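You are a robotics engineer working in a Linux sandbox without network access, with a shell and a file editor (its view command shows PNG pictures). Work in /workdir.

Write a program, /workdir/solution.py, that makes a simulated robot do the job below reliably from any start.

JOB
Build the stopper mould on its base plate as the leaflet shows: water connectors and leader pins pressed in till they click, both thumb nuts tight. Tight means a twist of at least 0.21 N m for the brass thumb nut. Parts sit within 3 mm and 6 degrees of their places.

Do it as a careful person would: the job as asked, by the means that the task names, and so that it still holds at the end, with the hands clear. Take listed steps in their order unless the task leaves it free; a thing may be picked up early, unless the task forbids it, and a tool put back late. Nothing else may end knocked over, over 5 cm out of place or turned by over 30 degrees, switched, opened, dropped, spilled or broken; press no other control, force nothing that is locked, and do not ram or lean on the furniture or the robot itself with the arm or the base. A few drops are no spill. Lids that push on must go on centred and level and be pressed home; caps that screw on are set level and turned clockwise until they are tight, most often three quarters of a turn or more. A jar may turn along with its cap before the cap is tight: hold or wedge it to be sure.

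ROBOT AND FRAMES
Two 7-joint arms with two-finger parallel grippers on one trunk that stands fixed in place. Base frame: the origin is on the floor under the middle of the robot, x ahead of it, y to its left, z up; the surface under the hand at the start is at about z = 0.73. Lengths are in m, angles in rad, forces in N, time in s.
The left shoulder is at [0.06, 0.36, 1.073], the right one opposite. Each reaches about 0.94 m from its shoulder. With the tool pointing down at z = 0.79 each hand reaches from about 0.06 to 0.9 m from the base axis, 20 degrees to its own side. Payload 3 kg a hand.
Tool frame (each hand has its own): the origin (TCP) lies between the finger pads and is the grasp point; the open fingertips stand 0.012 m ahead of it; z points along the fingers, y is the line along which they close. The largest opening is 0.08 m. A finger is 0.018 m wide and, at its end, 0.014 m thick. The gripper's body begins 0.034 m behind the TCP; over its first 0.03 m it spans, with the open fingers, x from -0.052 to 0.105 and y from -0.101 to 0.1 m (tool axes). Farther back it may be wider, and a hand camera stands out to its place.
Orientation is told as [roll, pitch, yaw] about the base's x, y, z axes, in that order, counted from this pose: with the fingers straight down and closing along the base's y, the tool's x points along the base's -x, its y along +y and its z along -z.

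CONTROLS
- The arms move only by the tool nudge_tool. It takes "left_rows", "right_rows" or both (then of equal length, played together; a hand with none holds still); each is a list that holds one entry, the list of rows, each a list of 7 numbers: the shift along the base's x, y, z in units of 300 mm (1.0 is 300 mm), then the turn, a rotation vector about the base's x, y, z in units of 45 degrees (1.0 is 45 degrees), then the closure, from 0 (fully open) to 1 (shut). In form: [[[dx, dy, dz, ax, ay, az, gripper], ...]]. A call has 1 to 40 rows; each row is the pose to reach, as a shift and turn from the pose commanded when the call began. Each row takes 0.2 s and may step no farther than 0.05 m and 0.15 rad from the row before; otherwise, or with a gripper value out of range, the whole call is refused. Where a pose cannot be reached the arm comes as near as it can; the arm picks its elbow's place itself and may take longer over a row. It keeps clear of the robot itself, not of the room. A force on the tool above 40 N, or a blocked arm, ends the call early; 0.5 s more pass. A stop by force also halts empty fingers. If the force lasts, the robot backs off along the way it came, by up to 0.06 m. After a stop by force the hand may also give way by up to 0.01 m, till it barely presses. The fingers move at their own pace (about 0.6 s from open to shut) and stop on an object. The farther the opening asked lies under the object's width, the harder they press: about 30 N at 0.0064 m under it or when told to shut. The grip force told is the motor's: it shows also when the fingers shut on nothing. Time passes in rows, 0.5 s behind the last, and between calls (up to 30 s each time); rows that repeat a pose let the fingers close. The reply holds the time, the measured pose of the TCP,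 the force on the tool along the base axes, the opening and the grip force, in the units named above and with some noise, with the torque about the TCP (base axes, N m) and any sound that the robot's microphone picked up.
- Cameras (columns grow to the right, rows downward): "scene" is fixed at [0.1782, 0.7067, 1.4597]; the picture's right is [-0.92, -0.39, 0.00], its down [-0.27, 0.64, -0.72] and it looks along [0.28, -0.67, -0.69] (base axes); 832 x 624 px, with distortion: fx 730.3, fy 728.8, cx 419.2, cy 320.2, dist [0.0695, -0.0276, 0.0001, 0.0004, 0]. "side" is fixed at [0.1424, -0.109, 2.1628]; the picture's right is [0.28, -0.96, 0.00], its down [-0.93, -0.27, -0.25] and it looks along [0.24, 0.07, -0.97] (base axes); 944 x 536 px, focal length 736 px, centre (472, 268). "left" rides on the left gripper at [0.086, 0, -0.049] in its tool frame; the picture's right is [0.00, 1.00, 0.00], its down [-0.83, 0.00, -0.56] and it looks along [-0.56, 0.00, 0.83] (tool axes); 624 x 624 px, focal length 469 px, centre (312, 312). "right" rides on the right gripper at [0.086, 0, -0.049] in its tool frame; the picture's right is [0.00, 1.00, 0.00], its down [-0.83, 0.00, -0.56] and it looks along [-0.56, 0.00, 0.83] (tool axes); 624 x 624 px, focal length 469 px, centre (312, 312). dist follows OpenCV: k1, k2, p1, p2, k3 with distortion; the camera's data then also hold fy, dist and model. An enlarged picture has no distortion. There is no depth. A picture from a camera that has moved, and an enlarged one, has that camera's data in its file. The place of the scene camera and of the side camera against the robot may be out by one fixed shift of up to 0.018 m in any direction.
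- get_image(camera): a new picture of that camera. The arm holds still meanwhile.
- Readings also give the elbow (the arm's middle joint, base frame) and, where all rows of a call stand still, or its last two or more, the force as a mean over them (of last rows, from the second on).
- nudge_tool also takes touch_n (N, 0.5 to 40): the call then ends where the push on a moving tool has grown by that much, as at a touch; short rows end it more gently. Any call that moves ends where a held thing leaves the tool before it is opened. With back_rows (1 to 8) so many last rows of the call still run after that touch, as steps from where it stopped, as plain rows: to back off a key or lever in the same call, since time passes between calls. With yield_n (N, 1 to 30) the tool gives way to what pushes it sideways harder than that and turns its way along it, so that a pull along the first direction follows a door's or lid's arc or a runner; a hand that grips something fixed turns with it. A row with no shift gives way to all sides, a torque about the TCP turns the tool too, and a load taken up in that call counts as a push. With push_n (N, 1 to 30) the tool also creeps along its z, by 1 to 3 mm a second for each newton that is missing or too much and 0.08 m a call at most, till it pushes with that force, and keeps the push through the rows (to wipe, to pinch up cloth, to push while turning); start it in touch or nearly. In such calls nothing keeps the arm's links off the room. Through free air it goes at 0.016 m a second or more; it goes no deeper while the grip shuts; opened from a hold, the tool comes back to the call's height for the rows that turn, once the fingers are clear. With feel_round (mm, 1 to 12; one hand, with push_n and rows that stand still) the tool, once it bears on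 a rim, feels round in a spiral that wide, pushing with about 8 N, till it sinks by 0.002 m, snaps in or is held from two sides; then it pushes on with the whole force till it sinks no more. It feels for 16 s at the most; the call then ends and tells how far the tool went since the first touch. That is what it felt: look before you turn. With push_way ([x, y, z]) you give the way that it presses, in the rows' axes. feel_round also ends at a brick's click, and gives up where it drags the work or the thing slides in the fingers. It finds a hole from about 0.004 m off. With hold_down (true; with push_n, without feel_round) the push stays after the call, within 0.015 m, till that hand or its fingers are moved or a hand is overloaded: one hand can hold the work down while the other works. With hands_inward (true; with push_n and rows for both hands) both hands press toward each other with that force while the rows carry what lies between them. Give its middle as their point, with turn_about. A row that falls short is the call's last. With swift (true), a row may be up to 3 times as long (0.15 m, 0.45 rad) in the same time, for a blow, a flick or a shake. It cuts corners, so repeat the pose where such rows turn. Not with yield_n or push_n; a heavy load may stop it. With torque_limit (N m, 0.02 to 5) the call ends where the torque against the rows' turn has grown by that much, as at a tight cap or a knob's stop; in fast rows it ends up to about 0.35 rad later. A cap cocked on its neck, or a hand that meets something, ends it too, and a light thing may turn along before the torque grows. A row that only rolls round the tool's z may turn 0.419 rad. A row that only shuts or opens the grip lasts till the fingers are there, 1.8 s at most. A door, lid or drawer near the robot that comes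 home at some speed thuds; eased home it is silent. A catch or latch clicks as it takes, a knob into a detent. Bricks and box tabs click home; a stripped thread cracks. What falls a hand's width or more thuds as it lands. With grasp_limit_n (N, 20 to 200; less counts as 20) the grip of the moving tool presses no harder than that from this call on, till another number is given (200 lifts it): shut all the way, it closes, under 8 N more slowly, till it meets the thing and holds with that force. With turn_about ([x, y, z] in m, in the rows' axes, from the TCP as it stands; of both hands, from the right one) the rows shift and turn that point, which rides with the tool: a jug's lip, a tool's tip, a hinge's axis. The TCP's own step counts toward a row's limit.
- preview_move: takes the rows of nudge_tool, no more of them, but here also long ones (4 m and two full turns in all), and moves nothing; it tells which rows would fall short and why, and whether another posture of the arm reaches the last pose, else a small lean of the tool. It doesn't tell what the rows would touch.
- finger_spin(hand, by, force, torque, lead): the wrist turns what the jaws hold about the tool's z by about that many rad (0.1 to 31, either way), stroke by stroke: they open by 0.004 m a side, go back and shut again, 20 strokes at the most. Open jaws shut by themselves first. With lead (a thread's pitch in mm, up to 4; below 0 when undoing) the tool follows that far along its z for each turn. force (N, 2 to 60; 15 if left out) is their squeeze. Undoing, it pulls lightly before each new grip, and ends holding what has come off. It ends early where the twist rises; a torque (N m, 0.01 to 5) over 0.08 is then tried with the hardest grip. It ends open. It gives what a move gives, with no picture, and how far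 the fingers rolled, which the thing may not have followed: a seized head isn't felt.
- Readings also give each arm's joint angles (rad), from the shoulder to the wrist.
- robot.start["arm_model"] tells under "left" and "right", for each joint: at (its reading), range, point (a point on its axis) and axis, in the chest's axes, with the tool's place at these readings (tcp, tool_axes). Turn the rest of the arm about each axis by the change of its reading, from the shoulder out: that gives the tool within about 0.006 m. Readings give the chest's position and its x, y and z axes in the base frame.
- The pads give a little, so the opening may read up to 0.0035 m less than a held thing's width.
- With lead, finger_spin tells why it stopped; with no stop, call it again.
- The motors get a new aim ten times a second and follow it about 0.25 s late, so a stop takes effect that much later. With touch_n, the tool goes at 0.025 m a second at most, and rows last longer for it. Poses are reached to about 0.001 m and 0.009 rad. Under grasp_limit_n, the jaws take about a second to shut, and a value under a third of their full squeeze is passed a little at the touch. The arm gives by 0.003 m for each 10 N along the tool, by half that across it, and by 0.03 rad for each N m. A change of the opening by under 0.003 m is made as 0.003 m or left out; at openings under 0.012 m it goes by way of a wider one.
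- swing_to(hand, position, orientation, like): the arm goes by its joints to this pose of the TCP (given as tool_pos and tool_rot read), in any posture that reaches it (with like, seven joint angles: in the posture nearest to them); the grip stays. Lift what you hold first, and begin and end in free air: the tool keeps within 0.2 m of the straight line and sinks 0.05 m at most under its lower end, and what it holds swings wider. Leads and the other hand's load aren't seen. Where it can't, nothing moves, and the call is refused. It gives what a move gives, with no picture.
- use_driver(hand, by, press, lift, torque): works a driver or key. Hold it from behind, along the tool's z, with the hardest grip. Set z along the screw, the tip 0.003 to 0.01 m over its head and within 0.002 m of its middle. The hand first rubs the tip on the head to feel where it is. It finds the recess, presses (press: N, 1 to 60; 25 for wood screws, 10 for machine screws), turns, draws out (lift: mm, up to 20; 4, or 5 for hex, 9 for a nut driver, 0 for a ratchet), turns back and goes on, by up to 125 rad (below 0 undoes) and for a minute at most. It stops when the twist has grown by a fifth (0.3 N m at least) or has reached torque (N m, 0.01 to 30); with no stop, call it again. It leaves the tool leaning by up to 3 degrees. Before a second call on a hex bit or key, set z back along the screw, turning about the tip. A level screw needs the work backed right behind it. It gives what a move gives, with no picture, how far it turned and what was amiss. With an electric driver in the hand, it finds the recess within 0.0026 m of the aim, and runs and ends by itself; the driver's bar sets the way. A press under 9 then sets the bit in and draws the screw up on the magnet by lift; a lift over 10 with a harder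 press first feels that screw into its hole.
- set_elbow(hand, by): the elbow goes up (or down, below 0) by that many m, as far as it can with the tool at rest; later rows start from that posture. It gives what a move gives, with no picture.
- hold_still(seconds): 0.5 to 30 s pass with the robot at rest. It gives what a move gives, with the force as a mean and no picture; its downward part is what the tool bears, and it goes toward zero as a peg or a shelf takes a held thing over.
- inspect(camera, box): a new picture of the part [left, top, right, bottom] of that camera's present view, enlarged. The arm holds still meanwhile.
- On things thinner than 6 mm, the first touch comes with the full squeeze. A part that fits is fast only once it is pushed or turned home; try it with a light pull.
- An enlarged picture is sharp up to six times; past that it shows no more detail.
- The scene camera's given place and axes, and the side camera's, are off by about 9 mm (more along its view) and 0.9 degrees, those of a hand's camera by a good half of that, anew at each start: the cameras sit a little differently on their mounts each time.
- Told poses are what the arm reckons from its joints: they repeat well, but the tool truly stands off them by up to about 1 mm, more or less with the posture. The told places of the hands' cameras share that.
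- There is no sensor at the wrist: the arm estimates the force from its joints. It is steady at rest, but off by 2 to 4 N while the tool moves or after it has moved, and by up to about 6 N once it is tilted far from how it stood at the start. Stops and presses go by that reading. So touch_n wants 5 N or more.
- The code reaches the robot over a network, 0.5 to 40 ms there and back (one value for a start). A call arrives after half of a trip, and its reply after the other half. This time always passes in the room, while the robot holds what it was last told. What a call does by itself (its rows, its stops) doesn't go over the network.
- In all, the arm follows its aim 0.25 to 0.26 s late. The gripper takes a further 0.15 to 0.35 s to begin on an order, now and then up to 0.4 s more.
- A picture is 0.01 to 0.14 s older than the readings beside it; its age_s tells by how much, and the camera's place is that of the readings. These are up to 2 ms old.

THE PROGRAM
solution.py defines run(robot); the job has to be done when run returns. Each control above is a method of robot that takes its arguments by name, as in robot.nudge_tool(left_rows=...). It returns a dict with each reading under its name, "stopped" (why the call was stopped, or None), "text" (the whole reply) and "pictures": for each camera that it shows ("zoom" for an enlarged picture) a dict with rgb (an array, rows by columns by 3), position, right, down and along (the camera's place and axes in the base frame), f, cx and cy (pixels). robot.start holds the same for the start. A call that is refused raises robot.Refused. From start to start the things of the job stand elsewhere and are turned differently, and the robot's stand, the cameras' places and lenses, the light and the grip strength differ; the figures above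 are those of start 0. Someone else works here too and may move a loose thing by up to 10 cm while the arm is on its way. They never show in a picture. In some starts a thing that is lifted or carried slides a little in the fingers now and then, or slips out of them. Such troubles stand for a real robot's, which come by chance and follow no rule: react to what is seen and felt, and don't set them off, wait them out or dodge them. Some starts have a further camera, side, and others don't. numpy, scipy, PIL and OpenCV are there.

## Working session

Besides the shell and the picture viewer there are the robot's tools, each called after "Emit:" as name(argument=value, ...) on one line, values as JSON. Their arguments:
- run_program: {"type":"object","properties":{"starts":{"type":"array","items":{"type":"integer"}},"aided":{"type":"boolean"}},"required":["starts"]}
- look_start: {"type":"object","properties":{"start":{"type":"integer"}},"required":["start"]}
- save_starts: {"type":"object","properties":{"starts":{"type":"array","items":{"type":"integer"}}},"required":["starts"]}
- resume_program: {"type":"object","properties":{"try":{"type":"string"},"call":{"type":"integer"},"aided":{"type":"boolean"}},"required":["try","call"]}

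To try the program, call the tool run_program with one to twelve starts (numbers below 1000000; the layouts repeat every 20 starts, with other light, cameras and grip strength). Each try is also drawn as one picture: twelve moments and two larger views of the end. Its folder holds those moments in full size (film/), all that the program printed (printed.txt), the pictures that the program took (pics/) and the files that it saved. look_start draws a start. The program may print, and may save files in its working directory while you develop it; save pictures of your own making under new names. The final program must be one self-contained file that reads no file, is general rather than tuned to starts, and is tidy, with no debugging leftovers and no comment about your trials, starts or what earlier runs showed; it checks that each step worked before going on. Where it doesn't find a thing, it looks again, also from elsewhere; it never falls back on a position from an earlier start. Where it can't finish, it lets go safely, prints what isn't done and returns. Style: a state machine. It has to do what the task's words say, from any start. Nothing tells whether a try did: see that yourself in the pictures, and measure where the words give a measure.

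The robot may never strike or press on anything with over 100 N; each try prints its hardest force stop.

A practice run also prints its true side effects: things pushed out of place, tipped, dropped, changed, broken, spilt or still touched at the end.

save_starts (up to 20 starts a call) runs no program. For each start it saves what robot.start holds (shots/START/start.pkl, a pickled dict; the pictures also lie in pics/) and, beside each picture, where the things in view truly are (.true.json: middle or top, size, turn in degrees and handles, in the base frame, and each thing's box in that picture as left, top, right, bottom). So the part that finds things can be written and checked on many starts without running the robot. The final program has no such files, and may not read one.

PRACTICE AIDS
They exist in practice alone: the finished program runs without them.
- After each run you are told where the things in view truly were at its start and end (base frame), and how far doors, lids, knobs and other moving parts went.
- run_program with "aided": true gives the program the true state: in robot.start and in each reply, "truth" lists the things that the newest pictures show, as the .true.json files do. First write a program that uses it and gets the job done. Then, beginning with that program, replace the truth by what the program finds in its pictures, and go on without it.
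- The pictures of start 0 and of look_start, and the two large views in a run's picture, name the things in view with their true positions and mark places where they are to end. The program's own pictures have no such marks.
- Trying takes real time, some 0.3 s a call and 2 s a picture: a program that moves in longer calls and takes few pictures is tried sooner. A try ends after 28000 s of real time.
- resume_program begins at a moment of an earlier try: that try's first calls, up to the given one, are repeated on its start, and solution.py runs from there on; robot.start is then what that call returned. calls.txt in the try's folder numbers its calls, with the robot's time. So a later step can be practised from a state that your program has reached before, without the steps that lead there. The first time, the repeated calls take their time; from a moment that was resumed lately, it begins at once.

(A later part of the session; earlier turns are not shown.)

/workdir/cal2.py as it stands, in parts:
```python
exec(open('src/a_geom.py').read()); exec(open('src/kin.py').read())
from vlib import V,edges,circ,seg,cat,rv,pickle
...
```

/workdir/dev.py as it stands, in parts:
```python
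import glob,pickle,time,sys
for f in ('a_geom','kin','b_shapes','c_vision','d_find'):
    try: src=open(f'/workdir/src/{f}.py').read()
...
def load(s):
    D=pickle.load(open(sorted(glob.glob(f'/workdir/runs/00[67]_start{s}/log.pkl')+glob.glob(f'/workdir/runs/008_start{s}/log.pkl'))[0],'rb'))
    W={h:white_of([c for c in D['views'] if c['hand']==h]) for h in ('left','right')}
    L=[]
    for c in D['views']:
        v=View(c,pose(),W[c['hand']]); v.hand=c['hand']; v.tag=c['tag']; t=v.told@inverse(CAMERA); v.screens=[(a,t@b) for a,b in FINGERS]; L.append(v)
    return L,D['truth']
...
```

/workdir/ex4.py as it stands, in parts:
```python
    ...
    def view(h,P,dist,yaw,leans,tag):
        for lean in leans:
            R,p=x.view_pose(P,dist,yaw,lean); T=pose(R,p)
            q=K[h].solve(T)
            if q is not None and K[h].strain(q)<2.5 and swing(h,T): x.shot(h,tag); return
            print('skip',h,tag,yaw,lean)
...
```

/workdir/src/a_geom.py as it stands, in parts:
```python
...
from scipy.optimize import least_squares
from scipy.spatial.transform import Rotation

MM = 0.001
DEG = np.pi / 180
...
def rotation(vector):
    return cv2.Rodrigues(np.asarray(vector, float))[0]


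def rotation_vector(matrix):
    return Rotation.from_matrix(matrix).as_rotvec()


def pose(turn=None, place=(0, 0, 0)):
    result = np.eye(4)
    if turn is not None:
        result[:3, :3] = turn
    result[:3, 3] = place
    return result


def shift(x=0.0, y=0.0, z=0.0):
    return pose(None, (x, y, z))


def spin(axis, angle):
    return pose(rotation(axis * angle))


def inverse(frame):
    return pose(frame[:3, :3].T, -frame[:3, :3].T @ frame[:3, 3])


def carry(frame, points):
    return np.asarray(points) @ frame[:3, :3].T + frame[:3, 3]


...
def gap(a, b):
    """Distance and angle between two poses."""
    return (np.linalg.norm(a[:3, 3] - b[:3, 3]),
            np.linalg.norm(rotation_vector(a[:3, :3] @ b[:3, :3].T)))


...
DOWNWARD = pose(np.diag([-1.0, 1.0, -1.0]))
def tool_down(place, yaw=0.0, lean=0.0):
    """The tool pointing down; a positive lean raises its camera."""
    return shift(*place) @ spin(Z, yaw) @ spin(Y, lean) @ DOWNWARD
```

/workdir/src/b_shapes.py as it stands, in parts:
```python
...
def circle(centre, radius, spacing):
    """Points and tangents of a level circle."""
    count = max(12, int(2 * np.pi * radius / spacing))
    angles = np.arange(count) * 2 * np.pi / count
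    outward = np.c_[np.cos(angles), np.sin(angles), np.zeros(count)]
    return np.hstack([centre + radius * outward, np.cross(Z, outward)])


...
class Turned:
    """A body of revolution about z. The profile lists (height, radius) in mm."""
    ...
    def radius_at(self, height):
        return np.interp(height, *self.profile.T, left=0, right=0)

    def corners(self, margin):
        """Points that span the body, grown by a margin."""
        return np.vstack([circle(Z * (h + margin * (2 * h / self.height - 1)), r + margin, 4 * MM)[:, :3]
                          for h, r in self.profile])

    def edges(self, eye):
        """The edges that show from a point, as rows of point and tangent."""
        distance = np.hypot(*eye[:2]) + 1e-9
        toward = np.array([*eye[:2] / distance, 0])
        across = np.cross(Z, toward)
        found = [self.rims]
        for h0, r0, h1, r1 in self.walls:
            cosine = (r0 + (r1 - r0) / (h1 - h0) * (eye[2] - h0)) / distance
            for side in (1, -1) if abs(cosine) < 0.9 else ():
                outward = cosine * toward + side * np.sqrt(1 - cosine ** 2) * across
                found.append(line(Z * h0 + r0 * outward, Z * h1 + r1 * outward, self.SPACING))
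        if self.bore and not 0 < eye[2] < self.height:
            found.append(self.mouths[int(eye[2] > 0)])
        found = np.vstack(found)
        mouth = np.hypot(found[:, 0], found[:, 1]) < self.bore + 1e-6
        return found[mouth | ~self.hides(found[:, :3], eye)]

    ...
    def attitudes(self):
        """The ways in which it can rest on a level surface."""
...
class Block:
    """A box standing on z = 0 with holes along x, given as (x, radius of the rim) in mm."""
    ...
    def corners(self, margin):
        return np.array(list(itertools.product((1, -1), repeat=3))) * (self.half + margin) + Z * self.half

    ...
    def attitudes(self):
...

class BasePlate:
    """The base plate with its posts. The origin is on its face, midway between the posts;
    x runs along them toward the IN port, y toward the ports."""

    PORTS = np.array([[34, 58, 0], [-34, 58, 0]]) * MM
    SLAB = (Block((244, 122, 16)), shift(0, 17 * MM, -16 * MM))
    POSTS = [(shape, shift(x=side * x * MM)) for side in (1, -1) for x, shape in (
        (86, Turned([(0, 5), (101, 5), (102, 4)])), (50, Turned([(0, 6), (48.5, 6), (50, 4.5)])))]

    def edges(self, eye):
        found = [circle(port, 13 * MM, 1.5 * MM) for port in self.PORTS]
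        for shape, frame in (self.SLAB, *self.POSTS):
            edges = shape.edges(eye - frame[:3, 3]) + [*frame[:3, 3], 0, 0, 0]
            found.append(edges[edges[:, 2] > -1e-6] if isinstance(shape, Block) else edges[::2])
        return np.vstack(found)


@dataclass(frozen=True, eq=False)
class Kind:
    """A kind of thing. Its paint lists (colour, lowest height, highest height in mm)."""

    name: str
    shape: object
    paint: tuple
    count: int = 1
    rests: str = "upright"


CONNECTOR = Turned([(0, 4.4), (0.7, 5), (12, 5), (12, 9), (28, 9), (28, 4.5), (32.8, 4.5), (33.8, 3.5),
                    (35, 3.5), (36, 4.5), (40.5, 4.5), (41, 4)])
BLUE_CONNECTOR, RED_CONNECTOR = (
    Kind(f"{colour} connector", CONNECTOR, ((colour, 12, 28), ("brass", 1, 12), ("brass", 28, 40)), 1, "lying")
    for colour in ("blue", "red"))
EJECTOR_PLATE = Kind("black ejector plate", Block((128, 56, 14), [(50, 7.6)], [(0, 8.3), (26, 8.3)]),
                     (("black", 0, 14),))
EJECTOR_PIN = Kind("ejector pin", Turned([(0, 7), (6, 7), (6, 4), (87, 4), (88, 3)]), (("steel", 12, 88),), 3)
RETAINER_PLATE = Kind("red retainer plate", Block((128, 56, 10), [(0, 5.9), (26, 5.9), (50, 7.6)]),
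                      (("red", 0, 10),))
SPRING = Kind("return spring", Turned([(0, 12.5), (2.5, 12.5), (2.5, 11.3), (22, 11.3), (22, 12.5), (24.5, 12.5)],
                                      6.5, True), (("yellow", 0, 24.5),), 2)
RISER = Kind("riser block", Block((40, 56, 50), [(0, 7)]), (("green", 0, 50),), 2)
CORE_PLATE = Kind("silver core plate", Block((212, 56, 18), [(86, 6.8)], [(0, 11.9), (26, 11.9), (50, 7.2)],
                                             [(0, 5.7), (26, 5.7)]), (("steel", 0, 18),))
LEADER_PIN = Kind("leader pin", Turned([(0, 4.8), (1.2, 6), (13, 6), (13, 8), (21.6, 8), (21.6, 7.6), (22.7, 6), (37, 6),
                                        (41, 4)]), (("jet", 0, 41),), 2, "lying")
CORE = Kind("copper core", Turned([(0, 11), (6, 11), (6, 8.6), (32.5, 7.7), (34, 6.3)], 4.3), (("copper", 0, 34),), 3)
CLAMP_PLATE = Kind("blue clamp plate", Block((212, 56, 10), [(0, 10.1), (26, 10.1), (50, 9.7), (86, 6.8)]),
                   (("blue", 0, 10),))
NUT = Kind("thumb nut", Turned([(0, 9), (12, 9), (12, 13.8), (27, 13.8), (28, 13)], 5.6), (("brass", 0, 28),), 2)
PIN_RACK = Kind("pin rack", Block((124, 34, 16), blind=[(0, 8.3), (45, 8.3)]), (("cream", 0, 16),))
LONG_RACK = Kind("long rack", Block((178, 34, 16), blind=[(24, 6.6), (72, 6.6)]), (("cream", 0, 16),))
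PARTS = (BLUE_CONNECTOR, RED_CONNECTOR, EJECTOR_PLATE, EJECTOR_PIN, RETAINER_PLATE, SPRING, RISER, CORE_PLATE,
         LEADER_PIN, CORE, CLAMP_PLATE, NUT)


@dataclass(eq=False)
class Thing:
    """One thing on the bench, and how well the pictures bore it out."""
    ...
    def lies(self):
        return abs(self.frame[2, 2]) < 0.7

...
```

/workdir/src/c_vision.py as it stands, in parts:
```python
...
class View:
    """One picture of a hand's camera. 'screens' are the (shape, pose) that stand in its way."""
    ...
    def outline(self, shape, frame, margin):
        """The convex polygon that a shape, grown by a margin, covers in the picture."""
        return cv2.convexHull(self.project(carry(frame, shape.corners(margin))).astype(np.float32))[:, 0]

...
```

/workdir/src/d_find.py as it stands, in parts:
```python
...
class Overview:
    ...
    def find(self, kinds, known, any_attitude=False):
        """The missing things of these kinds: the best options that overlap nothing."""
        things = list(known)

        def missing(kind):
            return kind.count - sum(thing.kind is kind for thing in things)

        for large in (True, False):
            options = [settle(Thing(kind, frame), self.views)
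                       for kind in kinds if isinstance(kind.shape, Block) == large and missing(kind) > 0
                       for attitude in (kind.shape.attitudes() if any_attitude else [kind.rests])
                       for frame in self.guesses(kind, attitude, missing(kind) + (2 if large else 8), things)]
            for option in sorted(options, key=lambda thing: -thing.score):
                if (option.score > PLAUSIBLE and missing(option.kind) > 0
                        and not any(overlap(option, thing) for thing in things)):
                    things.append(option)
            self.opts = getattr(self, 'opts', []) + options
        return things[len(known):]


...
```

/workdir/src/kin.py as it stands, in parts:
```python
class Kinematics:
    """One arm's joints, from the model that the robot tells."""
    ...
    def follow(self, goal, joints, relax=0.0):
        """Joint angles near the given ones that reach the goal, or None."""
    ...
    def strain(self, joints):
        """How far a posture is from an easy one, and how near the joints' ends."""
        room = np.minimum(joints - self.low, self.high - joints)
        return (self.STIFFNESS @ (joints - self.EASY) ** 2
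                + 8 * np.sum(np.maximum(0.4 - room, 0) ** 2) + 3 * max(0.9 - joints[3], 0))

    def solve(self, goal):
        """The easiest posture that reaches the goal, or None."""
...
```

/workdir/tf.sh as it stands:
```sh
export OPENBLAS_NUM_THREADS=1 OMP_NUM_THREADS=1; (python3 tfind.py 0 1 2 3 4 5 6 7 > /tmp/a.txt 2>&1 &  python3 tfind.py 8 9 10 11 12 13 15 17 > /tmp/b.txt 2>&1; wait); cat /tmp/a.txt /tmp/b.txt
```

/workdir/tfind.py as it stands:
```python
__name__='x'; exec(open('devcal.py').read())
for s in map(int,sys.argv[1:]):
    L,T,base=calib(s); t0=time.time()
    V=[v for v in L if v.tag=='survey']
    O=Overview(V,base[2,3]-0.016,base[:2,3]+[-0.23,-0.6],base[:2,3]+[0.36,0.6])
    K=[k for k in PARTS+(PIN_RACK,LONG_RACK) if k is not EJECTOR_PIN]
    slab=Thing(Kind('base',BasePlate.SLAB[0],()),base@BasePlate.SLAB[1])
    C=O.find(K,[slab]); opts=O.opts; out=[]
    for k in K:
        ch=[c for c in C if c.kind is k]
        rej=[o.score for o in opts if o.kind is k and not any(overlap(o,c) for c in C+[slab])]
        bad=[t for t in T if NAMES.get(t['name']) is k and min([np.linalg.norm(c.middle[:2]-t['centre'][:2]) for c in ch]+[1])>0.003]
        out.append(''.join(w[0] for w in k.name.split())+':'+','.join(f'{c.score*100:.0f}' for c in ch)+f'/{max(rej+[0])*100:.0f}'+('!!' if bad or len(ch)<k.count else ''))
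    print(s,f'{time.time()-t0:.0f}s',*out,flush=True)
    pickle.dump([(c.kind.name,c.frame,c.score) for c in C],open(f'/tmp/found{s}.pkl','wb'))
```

```bash
cd /workdir && python3 - <<'E'
s=open('src/b_shapes.py').read()
# surface points
s=s.replace('''    def edges(self, eye):
        """The edges that show from a point''','''    def surface(self):
        """Points all over the body, for keeping clear of it."""
        heights = np.linspace(0, self.height, int(self.height / (4 * MM)) + 2)
        return np.vstack([self.corners(0)] + [circle(Z * h, self.radius_at(h), 3 * MM)[:, :3] for h in heights])

    def edges(self, eye):
        """The edges that show from a point''')
s=s.replace('''    def edges(self, eye):
        found = [edge for middle''','''    def surface(self):
        grid = np.stack(np.meshgrid(*(np.linspace(-1, 1, int(h / (2.5 * MM)) + 2) for h in self.half)), -1)
        return (grid[np.abs(grid).max(axis=-1) == 1] + Z) * self.half

    def edges(self, eye):
        found = [edge for middle''')
old=s[s.index("class BasePlate:"):s.index("@dataclass(frozen=True, eq=False)\nclass Kind")]
new='''class Assembly:
    """The base plate with its posts, and the parts on it as (shape, pose). The origin is on the plate's
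    face, midway between the posts; x runs along them toward the IN port, y toward the ports."""

    PORTS = np.array([[34, 58, 0], [-34, 58, 0]]) * MM
    SLAB = (Block((244, 122, 16)), shift(0, 17 * MM, -16 * MM))
    POSTS = [(shape, shift(x=side * x * MM)) for side in (1, -1) for x, shape in (
        (86, Turned([(0, 5), (101, 5), (102, 4)])), (50, Turned([(0, 6), (48.5, 6), (50, 4.5)])))]

    def __init__(self, parts=()):
        self.members = [self.SLAB, *self.POSTS, *parts]

    def edges(self, eye):
        found = [circle(port, 13 * MM, 1.5 * MM) for port in self.PORTS]
        for shape, frame in self.members:
            edges = shape.edges(carry(inverse(frame), eye))[::1 if isinstance(shape, Block) else 2]
            found.append(np.hstack([carry(frame, edges[:, :3]), edges[:, 3:] @ frame[:3, :3].T]))
        found = np.vstack(found)
        found = found[found[:, 2] > -1e-6]
        return found[~self.hides(found[:, :3], eye)]

    def hides(self, points, eye):
        return np.any([shape.hides(carry(inverse(frame), points), carry(inverse(frame), eye))
                       for shape, frame in self.members], axis=0)

    def surface(self):
        return np.vstack([carry(frame, shape.surface()) for shape, frame in self.members])


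'''
s=s.replace(old,new)
old=s[s.index("@dataclass(frozen=True, eq=False)\nclass Kind"):s.index("@dataclass(eq=False)\nclass Thing")]
new='''@dataclass(frozen=True, eq=False)
class Kind:
    """A kind of thing. Its paint lists (colour, lowest height, highest height), and
    the fingertips go as far as 'grip' under its top; all in mm."""

    name: str
    shape: object
    paint: tuple = ()
    grip: float = 0.0
    count: int = 1
    rests: str = "upright"


CONNECTOR = Turned([(0, 4.4), (0.7, 5), (12, 5), (12, 9), (28, 9), (28, 4.5), (32.8, 4.5), (33.8, 3.5),
                    (35, 3.5), (36, 4.5), (40.5, 4.5), (41, 4)])
BLUE_CONNECTOR, RED_CONNECTOR = (
    Kind(f"{colour} connector", CONNECTOR, ((colour, 12, 28), ("brass", 1, 12), ("brass", 28, 40)), 12, 1, "lying")
    for colour in ("blue", "red"))
EJECTOR_PLATE = Kind("black ejector plate", Block((128, 56, 14), [(50, 7.6)], [(0, 8.3), (26, 8.3)]),
                     (("black", 0, 14),), 10)
EJECTOR_PIN = Kind("ejector pin", Turned([(0, 7), (6, 7), (6, 4), (87, 4), (88, 3)]), (("steel", 12, 88),), 18, 3)
RETAINER_PLATE = Kind("red retainer plate", Block((128, 56, 10), [(0, 5.9), (26, 5.9), (50, 7.6)]),
                      (("red", 0, 10),), 8)
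SPRING = Kind("return spring", Turned([(0, 12.5), (2.5, 12.5), (2.5, 11.3), (22, 11.3), (22, 12.5), (24.5, 12.5)],
                                      6.5, True), (("yellow", 0, 24.5),), 12, 2)
RISER = Kind("riser block", Block((40, 56, 50), [(0, 7)]), (("green", 0, 50),), 13, 2)
CORE_PLATE = Kind("silver core plate", Block((212, 56, 18), [(86, 6.8)], [(0, 11.9), (26, 11.9), (50, 7.2)],
                                             [(0, 5.7), (26, 5.7)]), (("steel", 0, 18),), 14)
LEADER_PIN = Kind("leader pin", Turned([(0, 4.8), (1.2, 6), (13, 6), (13, 8), (21.6, 8), (21.6, 7.6), (22.7, 6),
                                        (37, 6), (41, 4)]), (("jet", 0, 41),), 16, 2, "lying")
CORE = Kind("copper core", Turned([(0, 11), (6, 11), (6, 8.6), (32.5, 7.7), (34, 6.3)], 4.3),
            (("copper", 0, 34),), 16, 3)
CLAMP_PLATE = Kind("blue clamp plate", Block((212, 56, 10), [(0, 10.1), (26, 10.1), (50, 9.7), (86, 6.8)]),
                   (("blue", 0, 10),), 8)
NUT = Kind("thumb nut", Turned([(0, 9), (12, 9), (12, 13.8), (27, 13.8), (28, 13)], 5.6), (("brass", 0, 28),), 9, 2)
PIN_RACK = Kind("pin rack", Block((124, 34, 16), blind=[(0, 8.3), (45, 8.3)]), (("cream", 0, 16),))
LONG_RACK = Kind("long rack", Block((178, 34, 16), blind=[(24, 6.6), (72, 6.6)]), (("cream", 0, 16),))
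BASE_PLATE = Kind("base plate", Assembly.SLAB[0])
PIN_POCKETS = [shift(x * MM, 0, 5 * MM) for x in (-45, 0, 45)]


@dataclass(frozen=True)
class Step:
    """One part's place on the base plate, and the height at which its foot meets what guides it; in mm."""

    kind: Kind
    x: float
    y: float
    z: float
    mouth: float
    finish: str = "lay"

    @property
    def place(self):
        return shift(self.x * MM, self.y * MM, self.z * MM)


STEPS = (
    Step(BLUE_CONNECTOR, 34, 58, -12, 0, "press"),
    Step(RED_CONNECTOR, -34, 58, -12, 0, "press"),
    Step(EJECTOR_PLATE, 0, 0, 0, 50),
    *(Step(EJECTOR_PIN, x, 0, 8, 14) for x in (0, 26, -26)),
    Step(RETAINER_PLATE, 0, 0, 14, 96),
    *(Step(SPRING, x, 0, 24, 50) for x in (50, -50)),
    *(Step(RISER, x, 0, 0, 102) for x in (86, -86)),
    Step(CORE_PLATE, 0, 0, 50, 102),
    *(Step(LEADER_PIN, x, 0, 55, 68, "press") for x in (50, -50)),
    *(Step(CORE, x, 0, 62, 96) for x in (0, 26, -26)),
    Step(CLAMP_PLATE, 0, 0, 68, 102),
    *(Step(NUT, x, 0, 78, 102, "screw") for x in (86, -86)),
)
PARTS = tuple(dict.fromkeys(step.kind for step in STEPS))


'''
s=s.replace(old,new)
open('src/b_shapes.py','w').write(s)
s=open('src/c_vision.py').read()
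s=s.replace("BasePlate","Assembly")
open('src/c_vision.py','w').write(s)
s=open('src/d_find.py').read()
s=s.replace("            self.opts = getattr(self, 'opts', []) + options\n","            self.opts = getattr(self, 'opts', []) + options  # DEV\n")
s+='''

def relief(view, partner, things):
    """Points on whatever else stands about, from two pictures taken a little apart."""
    def detail(source):
        grey = cv2.pyrDown(source.image.mean(axis=2))
        return grey - cv2.GaussianBlur(grey, (0, 0), 3)

    def lens(source):
        return np.array([[source.focal, 0, source.centre[0]], [0, source.focal, source.centre[1]], [0, 0, 2]]) / 2

    def window(image):
        return cv2.blur(image, (7, 7))

    first, second = detail(view), detail(partner)
    between = inverse(partner.camera) @ view.camera
    step = 2 / (view.focal * np.linalg.norm(between[:3, 3]))
    nearness = np.arange(0.7, 7.5, step)
    energy = window(first * first)
    likeness = []
    for value in nearness:
        warp = lens(partner) @ (between[:3, :3] + value * np.outer(between[:3, 3], Z)) @ np.linalg.inv(lens(view))
        warped = cv2.warpPerspective(second, warp, first.shape[::-1], flags=cv2.WARP_INVERSE_MAP | cv2.INTER_LINEAR)
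        likeness.append(2 * window(first * warped) / (energy + window(warped * warped) + 2))
    likeness = np.array(likeness)
    best = likeness[1:-1].argmax(axis=0) + 1
    before, at, after = np.take_along_axis(likeness, best + np.array([-1, 0, 1])[:, None, None], 0)
    rival = np.where(np.abs(np.arange(len(nearness))[:, None, None] - best) > 2, likeness, -1).max(axis=0)
    sure = ((at > 0.75) & (at > rival + 0.12)).astype(np.uint8)
    for shape, frame in (*view.screens, *things):
        cv2.fillConvexPoly(sure, np.rint(view.outline(shape, frame, 8 * MM) / 2).astype(np.int32), 0)
    rows, columns = np.nonzero(sure)
    fine = np.clip(0.5 * (before - after) / np.minimum(before - 2 * at + after, -1e-6), -0.5, 0.5)
    rays = np.insert((2 * np.c_[columns, rows] - view.centre) / view.focal, 2, 1, axis=1)
    points = carry(view.camera, rays / (nearness[best] + fine * step)[rows, columns, None])
    neighbours = cKDTree(points).query_ball_point(points, 10 * MM, return_length=True)
    return points[neighbours > 25]
'''
open('src/d_find.py','w').write(s)
s=open('src/a_geom.py').read()
s=s.replace("from scipy.spatial.transform","from scipy.spatial import cKDTree\nfrom scipy.spatial.transform")
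open('src/a_geom.py','w').write(s)
for f in ('tfind.py',):
    s=open(f).read().replace("BasePlate","Assembly"); open(f,'w').write(s)
E
cat > src/e_hand.py <<'E'


# ---------------------------------------------------------------- hands

CAMERA = pose(rotation(Y * -34.26 * DEG) @ rotation(Z * 90 * DEG), (0.0859, 0, -0.0485))
WIDEST = 0.08
FINGERTIP = 12 * MM
FINGER = Block((23, 27, 47))
BODY_BOXES = np.array([[(-21, -102, -50), (21, 102, -34)], [(-32, -103, -115), (32, 103, -44)],
                       [(-53, -18, -115), (-27, 18, -47)], [(75, -14, -90), (114, 14, -49)],
                       [(32, -14, -115), (85, 14, -72)], [(-60, -60, -300), (60, 60, -108)]]) * MM
FINGER_BOXES = np.array([[(-9, 0, 5), (9, 15, 12)], [(-9.5, 0, -5), (9.5, 18, 5)],
                         [(-10, 0, -18), (10, 22, -5)], [(-11, 0, -34), (11, 27, -18)]]) * MM


class Trouble(Exception):
    """A step did not go as it should."""


def hand_boxes(opening):
    """The hand as boxes in the tool's frame, each given by two opposite corners."""
    finger = FINGER_BOXES + Y * opening / 2
    return np.vstack([BODY_BOXES, finger, finger * [1, -1, 1]])


def raised(frame, height):
    return shift(z=max(height - frame[2, 3], 0)) @ frame


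def camera_at(place, yaw, lean):
    """The tool's pose that brings its camera to a place."""
    tool = tool_down((0, 0, 0), yaw, lean)
    return shift(*place - (tool @ CAMERA)[:3, 3]) @ tool


def looking_at(target, distance, yaw, lean):
    """The tool's pose whose camera faces a target from a distance."""
    return camera_at(target - distance * (tool_down((0, 0, 0), yaw, lean) @ CAMERA)[:3, 2], yaw, lean)


class Hand:
    """One arm with its gripper and camera. 'aim' is the pose last commanded, 'tool' the measured one."""

    def __init__(self, robot, side):
        self.robot, self.side = robot, side
        self.sign = 1 if side == "left" else -1
        self.arm = Kinematics(robot.start["arm_model"][side], np.array(robot.start["chest position"]))
        self.home = tool_down((0.40, 0.62 * self.sign, 1.1))
        self.mount, self.white = pose(), None
        self.note(robot.start)
        self.aim, self.opening = self.tool, WIDEST

    def note(self, reply):
        def reading(name):
            return np.array(reply[f"{self.side}_{name}"])

        self.reply = reply
        self.tool = pose(Rotation.from_euler("xyz", reading("tool_rot")).as_matrix(), reading("tool_pos")) @ DOWNWARD
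        self.joints, self.force, self.width = reading("joint angles"), reading("force"), float(reading("grip_width"))

    def arrive(self, reply, goal):
        """Takes in the reply to a move and tells whether it got there."""
        self.note(reply)
        distance, angle = gap(self.tool, goal)
        arrived = not reply["stopped"] and distance < 5 * MM and angle < 0.06
        self.aim = goal if arrived else self.tool
        return arrived

    def glide(self, goal, stride=0.04, pause=0, **options):
        """Moves straight to a pose, by rows of a given length."""
        distance, angle = gap(goal, self.aim)
        count = int(min(np.ceil(max(distance / stride, angle / 0.12, 1)), 40 - pause))
        move = np.r_[(goal[:3, 3] - self.aim[:3, 3]) / 0.3,
                     rotation_vector(goal[:3, :3] @ self.aim[:3, :3].T) / (np.pi / 4)]
        rows = [[*(move * min(row / count, 1)).tolist(), float(1 - self.opening / WIDEST)]
                for row in range(1, count + pause + 1)]
        return self.arrive(self.robot.nudge_tool(**{f"{self.side}_rows": [rows]}, **options), goal)

    def move(self, goal, **options):
        if not self.glide(goal, **options):
            raise Trouble(f"the {self.side} hand was held up ({self.reply['stopped'] or 'out of reach'})")

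    def grip(self, opening):
        self.opening = min(opening, WIDEST)
        self.glide(self.aim, pause=1)

    def swing(self, goal, posture=None):
        """Goes to a pose by the joints, through free air."""
        posture = self.arm.solve(goal) if posture is None else self.arm.follow(goal, posture)
        if posture is None:
            raise Trouble(f"the {self.side} arm has no posture for a pose")
        orientation = Rotation.from_matrix((goal @ DOWNWARD)[:3, :3]).as_euler("xyz")
        try:
            reply = self.robot.swing_to(hand=self.side, position=goal[:3, 3].tolist(),
                                        orientation=orientation.tolist(), like=posture.tolist())
        except self.robot.Refused as refusal:
            raise Trouble(f"the {self.side} arm could not swing ({refusal})") from refusal
        if not self.arrive(reply, goal):
            raise Trouble(f"the {self.side} arm's swing was cut short ({reply['stopped']})")

    def picture(self, target=None, radius=None):
        """A picture as it comes, enlarged around a target if one is given."""
        if target is None:
            return self.robot.get_image(camera=self.side)["pictures"][self.side]
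        local = carry(inverse(self.tool @ CAMERA @ self.mount), target)
        half = np.clip(469 * radius / local[2], 60, 311)
        middle = np.clip(312 + 469 * local[:2] / local[2], half, 624 - half)
        box = np.r_[middle - half, middle + half].astype(int).tolist()
        return self.robot.inspect(camera=self.side, box=box)["pictures"]["zoom"]

    def look(self, target=None, radius=None):
        picture = self.picture(target, radius)
        if self.white is None:
            pixels = picture["rgb"][:450].reshape(-1, 3) + 1.0
            self.white = np.median(pixels / pixels.mean(axis=1, keepdims=True), axis=0)
        fingers = [(FINGER, self.tool @ shift(0, side * (self.width / 2 + FINGER.half[1] + MM), -34 * MM))
                   for side in (1, -1)]
        return View(picture, self.mount, self.white, fingers)
E
cat > src/f_plan.py <<'E'


# ---------------------------------------------------------------- planning

LEANS = np.array([0, 15, -15, 30, -30]) * DEG
FINGER_ROOM = 4 * MM
CRUISE = 0.2


@dataclass(eq=False)
class Hold:
    """A way to hold a part: the tool's pose in the part's frame, and the width between the pads."""

    tool: np.ndarray
    width: float
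    cost: float = 0.0

    @property
    def opening(self):
        return min(self.width + 2 * FINGER_ROOM, WIDEST)


@dataclass(eq=False)
class Stance:
    """A hand at a part: its hold, where the part then is, and the arm's posture."""

    hand: Hand
    hold: Hold
    frame: np.ndarray
    posture: np.ndarray
    cost: float

    @property
    def tool(self):
        return self.frame @ self.hold.tool


def pinch(point, depth, lean):
    """A tool that comes from above and covers a depth below a point with its fingertips."""
    rise = 9 * MM * abs(np.sin(lean)) - depth / 2 * (1 - np.cos(lean))
    return tool_down(point + Z * (rise - depth / 2), 0, lean) @ shift(z=depth / 2 - FINGERTIP)


def top_holds(kind):
    """The holds of an upright part, cheapest first."""
    shape, depth = kind.shape, kind.grip * MM
    if isinstance(shape, Turned):
        sides = [(0, 2 * shape.radius_at(np.linspace(shape.height - depth, shape.height)).max(), [0])]
    else:
        sides = [(turn, 2 * across, [x for x in np.array([0, 12, -12, 25, -25, 40, -40]) * MM if abs(x) < 0.4 * along])
                 for turn, (along, across) in ((0, shape.half[:2]), (np.pi / 2, shape.half[1::-1]))
                 if 2 * across < WIDEST - 2 * FINGER_ROOM]
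    holds = [Hold(spin(Z, turn) @ pinch(X * x + Z * shape.height, depth, lean), width,
                  abs(lean) / (12 * DEG) + abs(x) / (12 * MM))
             for turn, width, offsets in sides for x in offsets for lean in LEANS]
    return sorted(holds, key=lambda hold: hold.cost)


def side_holds(kind, for_handover):
    """The holds of a part that lies. Those for a handover leave its top end free."""
    shape = kind.shape
    rest = shape.attitudes()["lying"]
    station = shape.height - kind.grip * MM - 12 * MM if for_handover else shape.height / 2
    middle = carry(rest, Z * station)
    depth = middle[2] - max(middle[2] - FINGERTIP, 1.5 * MM)
    width = 2 * shape.radius_at(station + np.linspace(-9, 9) * MM).max()
    ways = [(0, width, 0)]
    if not for_handover:
        ways += [(np.pi, width, 0)] + [(turn, shape.height, x) for turn in (np.pi / 2, -np.pi / 2)
                                       for x in (0, 4 * MM, -4 * MM) if shape.height < WIDEST - 2 * FINGER_ROOM]
    holds = [Hold(inverse(rest) @ shift(*middle) @ spin(Z, turn) @ pinch(X * x + Z * depth, 2 * depth, lean), across,
                  abs(lean) / (12 * DEG) + abs(x) / (4 * MM) + (across != width))
             for turn, across, x in ways for lean in LEANS[:3]]
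    return sorted(holds, key=lambda hold: hold.cost)


def twins(kind, frame):
    """The poses in which a part would look the same."""
    count = 2 if isinstance(kind.shape, Block) else 18 if abs(frame[2, 2]) > 0.7 else 1
    return [frame @ spin(Z, 2 * np.pi * i / count) for i in range(count)]


def room(tool, opening, cloud):
    """How far the hand's body and its fingers keep from a cloud of points."""
    boxes = hand_boxes(opening).astype(np.float32)
    local = carry(inverse(tool), cloud).astype(np.float32)
    local = local[np.all((local > [-0.08, -0.12, -0.3]) & (local < [0.13, 0.12, 0.03]), axis=1)]
    beyond = np.maximum(np.abs(local[:, None] - boxes.mean(axis=1)) - np.ptp(boxes, axis=1) / 2, 0)
    distances = np.sqrt(np.einsum("pbk,pbk->pb", beyond, beyond).min(axis=0, initial=1))
    return distances[:len(BODY_BOXES)].min(), distances[len(BODY_BOXES):].min()


class Site:
    """What is known of the bench: the assembly, the loose things and the clutter."""

    def __init__(self, base):
        self.base = base
        self.level = base[2, 3] - BASE_PLATE.shape.height
        self.slab = Thing(BASE_PLATE, base @ Assembly.SLAB[1])
        self.built, self.things = [], []
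        self.clutter = np.zeros((0, 3))
        self.setbacks = []

    @property
    def assembly(self):
        return Assembly([(step.kind.shape, step.place) for step in self.built])

    def solids(self, without=None):
        """Everything whose shape is known, as (shape, pose)."""
        return ([(shape, self.base @ frame) for shape, frame in self.assembly.members]
                + [(thing.kind.shape, thing.frame) for thing in self.things if thing is not without])

    def add_clutter(self, points):
        """Takes in points seen on other things, with the columns under them."""
        cell = 8 * MM
        points = points[points[:, 2] > self.level + cell]
        columns = [points[points[:, 2] > self.level + drop] - Z * drop for drop in np.arange(0, 0.1, cell)]
        self.clutter = np.unique(np.rint(np.vstack([self.clutter, *columns]) / cell), axis=0) * cell

    def cloud(self, without=None):
        return np.vstack([self.clutter] + [carry(frame, shape.surface()) for shape, frame in self.solids(without)])

    def cruise(self, start, end, hang=0.0):
        """The height at which the tool passes over everything between two poses."""
        cloud = self.cloud()
        a, way = start[:2, 3], end[:2, 3] - start[:2, 3]
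        along = np.clip((cloud[:, :2] - a) @ way / (way @ way + 1e-9), 0, 1)
        near = np.linalg.norm(cloud[:, :2] - a - along[:, None] * way, axis=1) < 0.16
        return max(cloud[near, 2].max(initial=0) + 0.05 + hang, self.level + CRUISE)


class Planner:
    """Chooses hands, holds and postures that keep clear of everything on the site."""

    def __init__(self, site, hands):
        self.site, self.hands = site, hands

    def stances(self, kind, hold, frame, cloud, rises=(0.0,)):
        """For each hand the best stance at a part, if need be some way above its pose."""
        cloud = cloud[np.linalg.norm(cloud[:, :2] - frame[:2, 3], axis=1) < 0.24]
        best = {}
        for twin in twins(kind, frame):
            for rise in rises:
                tool = shift(z=rise) @ twin @ hold.tool
                body, fingers = room(tool, hold.opening, cloud)
                if body > 3 * MM and fingers > 0.5 * MM:
                    break
            else:
                continue
            cost = rise / (10 * MM) + 2 * max(1 - body / (15 * MM), 0) + 3 * max(1 - fingers / (5 * MM), 0)
            for hand in self.hands:
                if hand in best and best[hand].cost <= cost:
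                    continue
                posture = hand.arm.solve(tool)
                if posture is None or hand.arm.follow(raised(tool, self.site.level + CRUISE + 0.04), posture) is None:
                    continue
                total = cost + 2 * hand.arm.strain(posture) + 4 * sum(
                    side == hand.side and np.less(gap(tool, failed), (0.02, 0.25)).all()
                    for side, failed in self.site.setbacks)
                if hand not in best or total < best[hand].cost:
                    best[hand] = Stance(hand, hold, shift(z=rise) @ twin, posture, total)
        return best

    def placings(self, step, hold, cloud):
        """The stances that bring a part to its place, or so far onto its guides that it slides down them."""
        rises = np.arange(0, step.mouth - step.z - 10 if step.finish == "lay" else 0, 2) * MM
        return self.stances(step.kind, hold, self.site.base @ step.place, cloud, rises if len(rises) else (0.0,))

    def direct(self, thing, step):
        """The stances for taking an upright part and placing it with the same hand."""
        cloud, best, lowest = self.site.cloud(thing), None, np.inf
        for hold in top_holds(thing.kind):
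            if hold.cost + 1.5 > lowest:
                break
            takings = self.stances(thing.kind, hold, thing.frame, cloud)
            placings = self.placings(step, hold, cloud) if takings else {}
            for hand in takings.keys() & placings.keys():
                cost = hold.cost + takings[hand].cost + placings[hand].cost
                if cost < lowest:
                    best, lowest = (takings[hand], placings[hand]), cost
        return best, lowest

    def via_handover(self, thing, step):
        """The stances for taking a lying part with one hand and placing it with the other."""
        cloud, best, lowest = self.site.cloud(thing), None, np.inf
        placings = self.placings(step, top_holds(thing.kind)[0], cloud)
        for hold in side_holds(thing.kind, True):
            for taking in self.stances(thing.kind, hold, thing.frame, cloud).values():
                for placing in placings.values():
                    cost = hold.cost + taking.cost + placing.cost
                    if placing.hand is not taking.hand and cost < lowest:
                        best, lowest = (taking, placing), cost
        return best, lowest

    def plan(self, thing, step):
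        return self.via_handover(thing, step) if thing.lies else self.direct(thing, step)
E
sed -i "s/'d_find'):/'d_find','e_hand','f_plan'):/; /^CAMERA=/d" dev.py
cat > tplan.py <<'E'
__name__='x'; exec(open('devcal.py').read())
KN={k.name:k for k in PARTS+(PIN_RACK,LONG_RACK)}
class R: pass
for s in map(int,sys.argv[1:]):
    r=R(); r.start=pickle.load(open(f'shots/{s}/start.pkl','rb')); hands=[Hand(r,h) for h in ('left','right')]
    base=pickle.load(open(f'/tmp/cal{s}.pkl','rb'))[0]; site=Site(base)
    site.things=[Thing(KN[n],f) for n,f,_ in pickle.load(open(f'/tmp/found{s}.pkl','rb'))]
    rack=[t for t in site.things if t.kind is PIN_RACK][0]; site.things+=[Thing(EJECTOR_PIN,rack.frame@p) for p in PIN_POCKETS]
    P=Planner(site,hands); out=[]; t0=time.time()
    for step in STEPS:
        opts=[(P.plan(t,step),t) for t in site.things if t.kind is step.kind]
        if opts:
            (b,c),t=min(opts,key=lambda o:o[0][1]); site.things.remove(t)
            nm=''.join(w[0] for w in step.kind.name.split())
            if b is None: out.append(nm+':NONE')
            else:
                lean=np.degrees(np.arcsin(b[0].tool[2,0])); rise=(b[1].frame[2,3]-(base@step.place)[2,3])*1e3
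                out.append(f"{nm}:{b[0].hand.side[0]}{c:.0f}"+(f"L{lean:.0f}" if abs(lean)>1 else '')+(f"^{rise:.0f}" if rise>0.5 else ''))
        site.built.append(step)
    print(s,f'{time.time()-t0:.0f}s',*out,flush=True)
E
export OPENBLAS_NUM_THREADS=1 OMP_NUM_THREADS=1; (python3 tplan.py 0 1 2 3 4 5 6 7 > /tmp/a.txt 2>&1 &  python3 tplan.py 8 9 10 11 12 13 15 17 > /tmp/b.txt 2>&1; wait); cat /tmp/a.txt /tmp/b.txt
```

```text
0 16s bc:NONE rc:NONE bep:r5L15^14 ep:r0 ep:r0 ep:r0 rrp:l6^38 rs:NONE rs:NONE rb:l4^22 rb:l4^22 scp:l2 lp:NONE lp:NONE cc:r0 cc:r0 cc:r1 bcp:l1 tn:r0 tn:r0
1 15s bc:l1 rc:l1 bep:r5L15^14 ep:r0 ep:r0 ep:r1 rrp:r6^38 rs:NONE rs:NONE rb:l5^22 rb:l8L-15^20 scp:l2 lp:l1 lp:NONE cc:l1 cc:l1 cc:l1 bcp:l1 tn:r1 tn:l1
2 14s bc:NONE rc:NONE bep:l5L15^14 ep:r0 ep:r0 ep:r0 rrp:r7^38 rs:NONE rs:NONE rb:l4^22 rb:l4^22 scp:l2 lp:r1 lp:l2L15 cc:r0 cc:r0 cc:r1 bcp:l1 tn:r0 tn:r1
3 15s bc:r1 rc:r1 bep:r7^18 ep:r0 ep:r0 ep:r0 rrp:l6^38 rs:NONE rs:NONE rb:r5^22 rb:l5^22 scp:l2 lp:l1 lp:l1 cc:r0 cc:l1 cc:r1 bcp:l1 tn:l0 tn:l1
4 16s bc:l1 rc:l1 bep:r5L15^14 ep:r0 ep:r0 ep:r0 rrp:r7^38 rs:NONE rs:NONE rb:l5^22 rb:r6L-15^20 scp:l2 lp:r1 lp:r1 cc:r1 cc:l1 cc:r2 bcp:l1 tn:l1 tn:l1
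5 15s bc:r1 rc:r3 bep:l5L15^14 ep:r0 ep:r0 ep:r0 rrp:l6^38 rs:NONE rs:NONE rb:l4^22 rb:l5^22 scp:l2 lp:r1 lp:l2L-15 cc:l0 cc:l0 cc:r0 bcp:l1 tn:l0 tn:r0
6 15s bc:l3L15 rc:l1 bep:l5L15^14 ep:r0 ep:r0 ep:r0 rrp:l8^38 rs:NONE rs:NONE rb:l4^22 rb:l5^22 scp:l2 lp:r1 lp:r1 cc:r0 cc:l0 cc:r1 bcp:l1 tn:l0 tn:r1
7 17s bc:NONE rc:r2 bep:l5L15^14 ep:r0 ep:r0 ep:r0 rrp:l6^38 rs:NONE rs:NONE rb:l4^22 rb:l5^22 scp:l2 lp:r1 lp:r1 cc:r0 cc:l0 cc:r1 bcp:l1 tn:r0 tn:r0
8 14s bc:NONE rc:l1 bep:r5L15^14 ep:r0 ep:r0 ep:r0 rrp:r6^38 rs:NONE rs:NONE rb:l5^22 rb:l6L30^16 scp:l2 lp:l1 lp:r2 cc:l1 cc:r1 cc:l1 bcp:l1 tn:r0 tn:r1
9 15s bc:l1 rc:NONE bep:l5L15^14 ep:l0 ep:r0 ep:r0 rrp:l6^38 rs:NONE rs:NONE rb:l5^22 rb:l5^22 scp:l2 lp:l1 lp:r3L15 cc:l0 cc:l1 cc:r1 bcp:l1 tn:l1 tn:r0
10 16s bc:l2 rc:r1 bep:r5L15^14 ep:r1 ep:r1 ep:r1 rrp:r7^38 rs:NONE rs:NONE rb:r5^22 rb:l6L15^20 scp:l2 lp:NONE lp:NONE cc:r1 cc:l1 cc:l1 bcp:l1 tn:l1 tn:r3L15
11 15s bc:NONE rc:NONE bep:l5L15^14 ep:r0 ep:r0 ep:r0 rrp:r6^38 rs:NONE rs:NONE rb:l4^22 rb:l5^22 scp:l2 lp:r1 lp:NONE cc:r0 cc:l1 cc:l1 bcp:l1 tn:l1 tn:l1
12 15s bc:r4L15 rc:l2 bep:l5L15^14 ep:r0 ep:r0 ep:r0 rrp:l7^38 rs:NONE rs:NONE rb:l5^22 rb:r5^22 scp:l2 lp:r2L15 cc:l1 cc:r1 cc:l1 bcp:l1 tn:r0 tn:r1
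13 15s bc:r1 rc:l1 bep:r5L15^14 ep:r0 ep:r0 ep:r0 rrp:NONE rs:NONE rs:NONE rb:l4^22 rb:l5^22 scp:l2 lp:r2 lp:r3L-15 cc:r0 cc:l1 cc:r1 bcp:l1 tn:r1 tn:r3L15
15 17s bc:l1 rc:NONE bep:r6L15^14 ep:r1 ep:r1 ep:r1 rrp:l6^38 rs:NONE rs:NONE rb:r5^22 rb:r6L-15^20 scp:l3 lp:r1 lp:l2 cc:l1 cc:l1 cc:r1 bcp:l1 tn:l1 tn:l1
17 16s bc:l1 rc:l3L-15 bep:l5L15^14 ep:r0 ep:r0 ep:r0 rrp:l8L15^42 rs:NONE rs:NONE rb:r5^22 rb:r5^22 scp:l2 lp:l1 lp:r4L-15 cc:l1 cc:l1 cc:l2 bcp:l1 tn:l1 tn:r2
```

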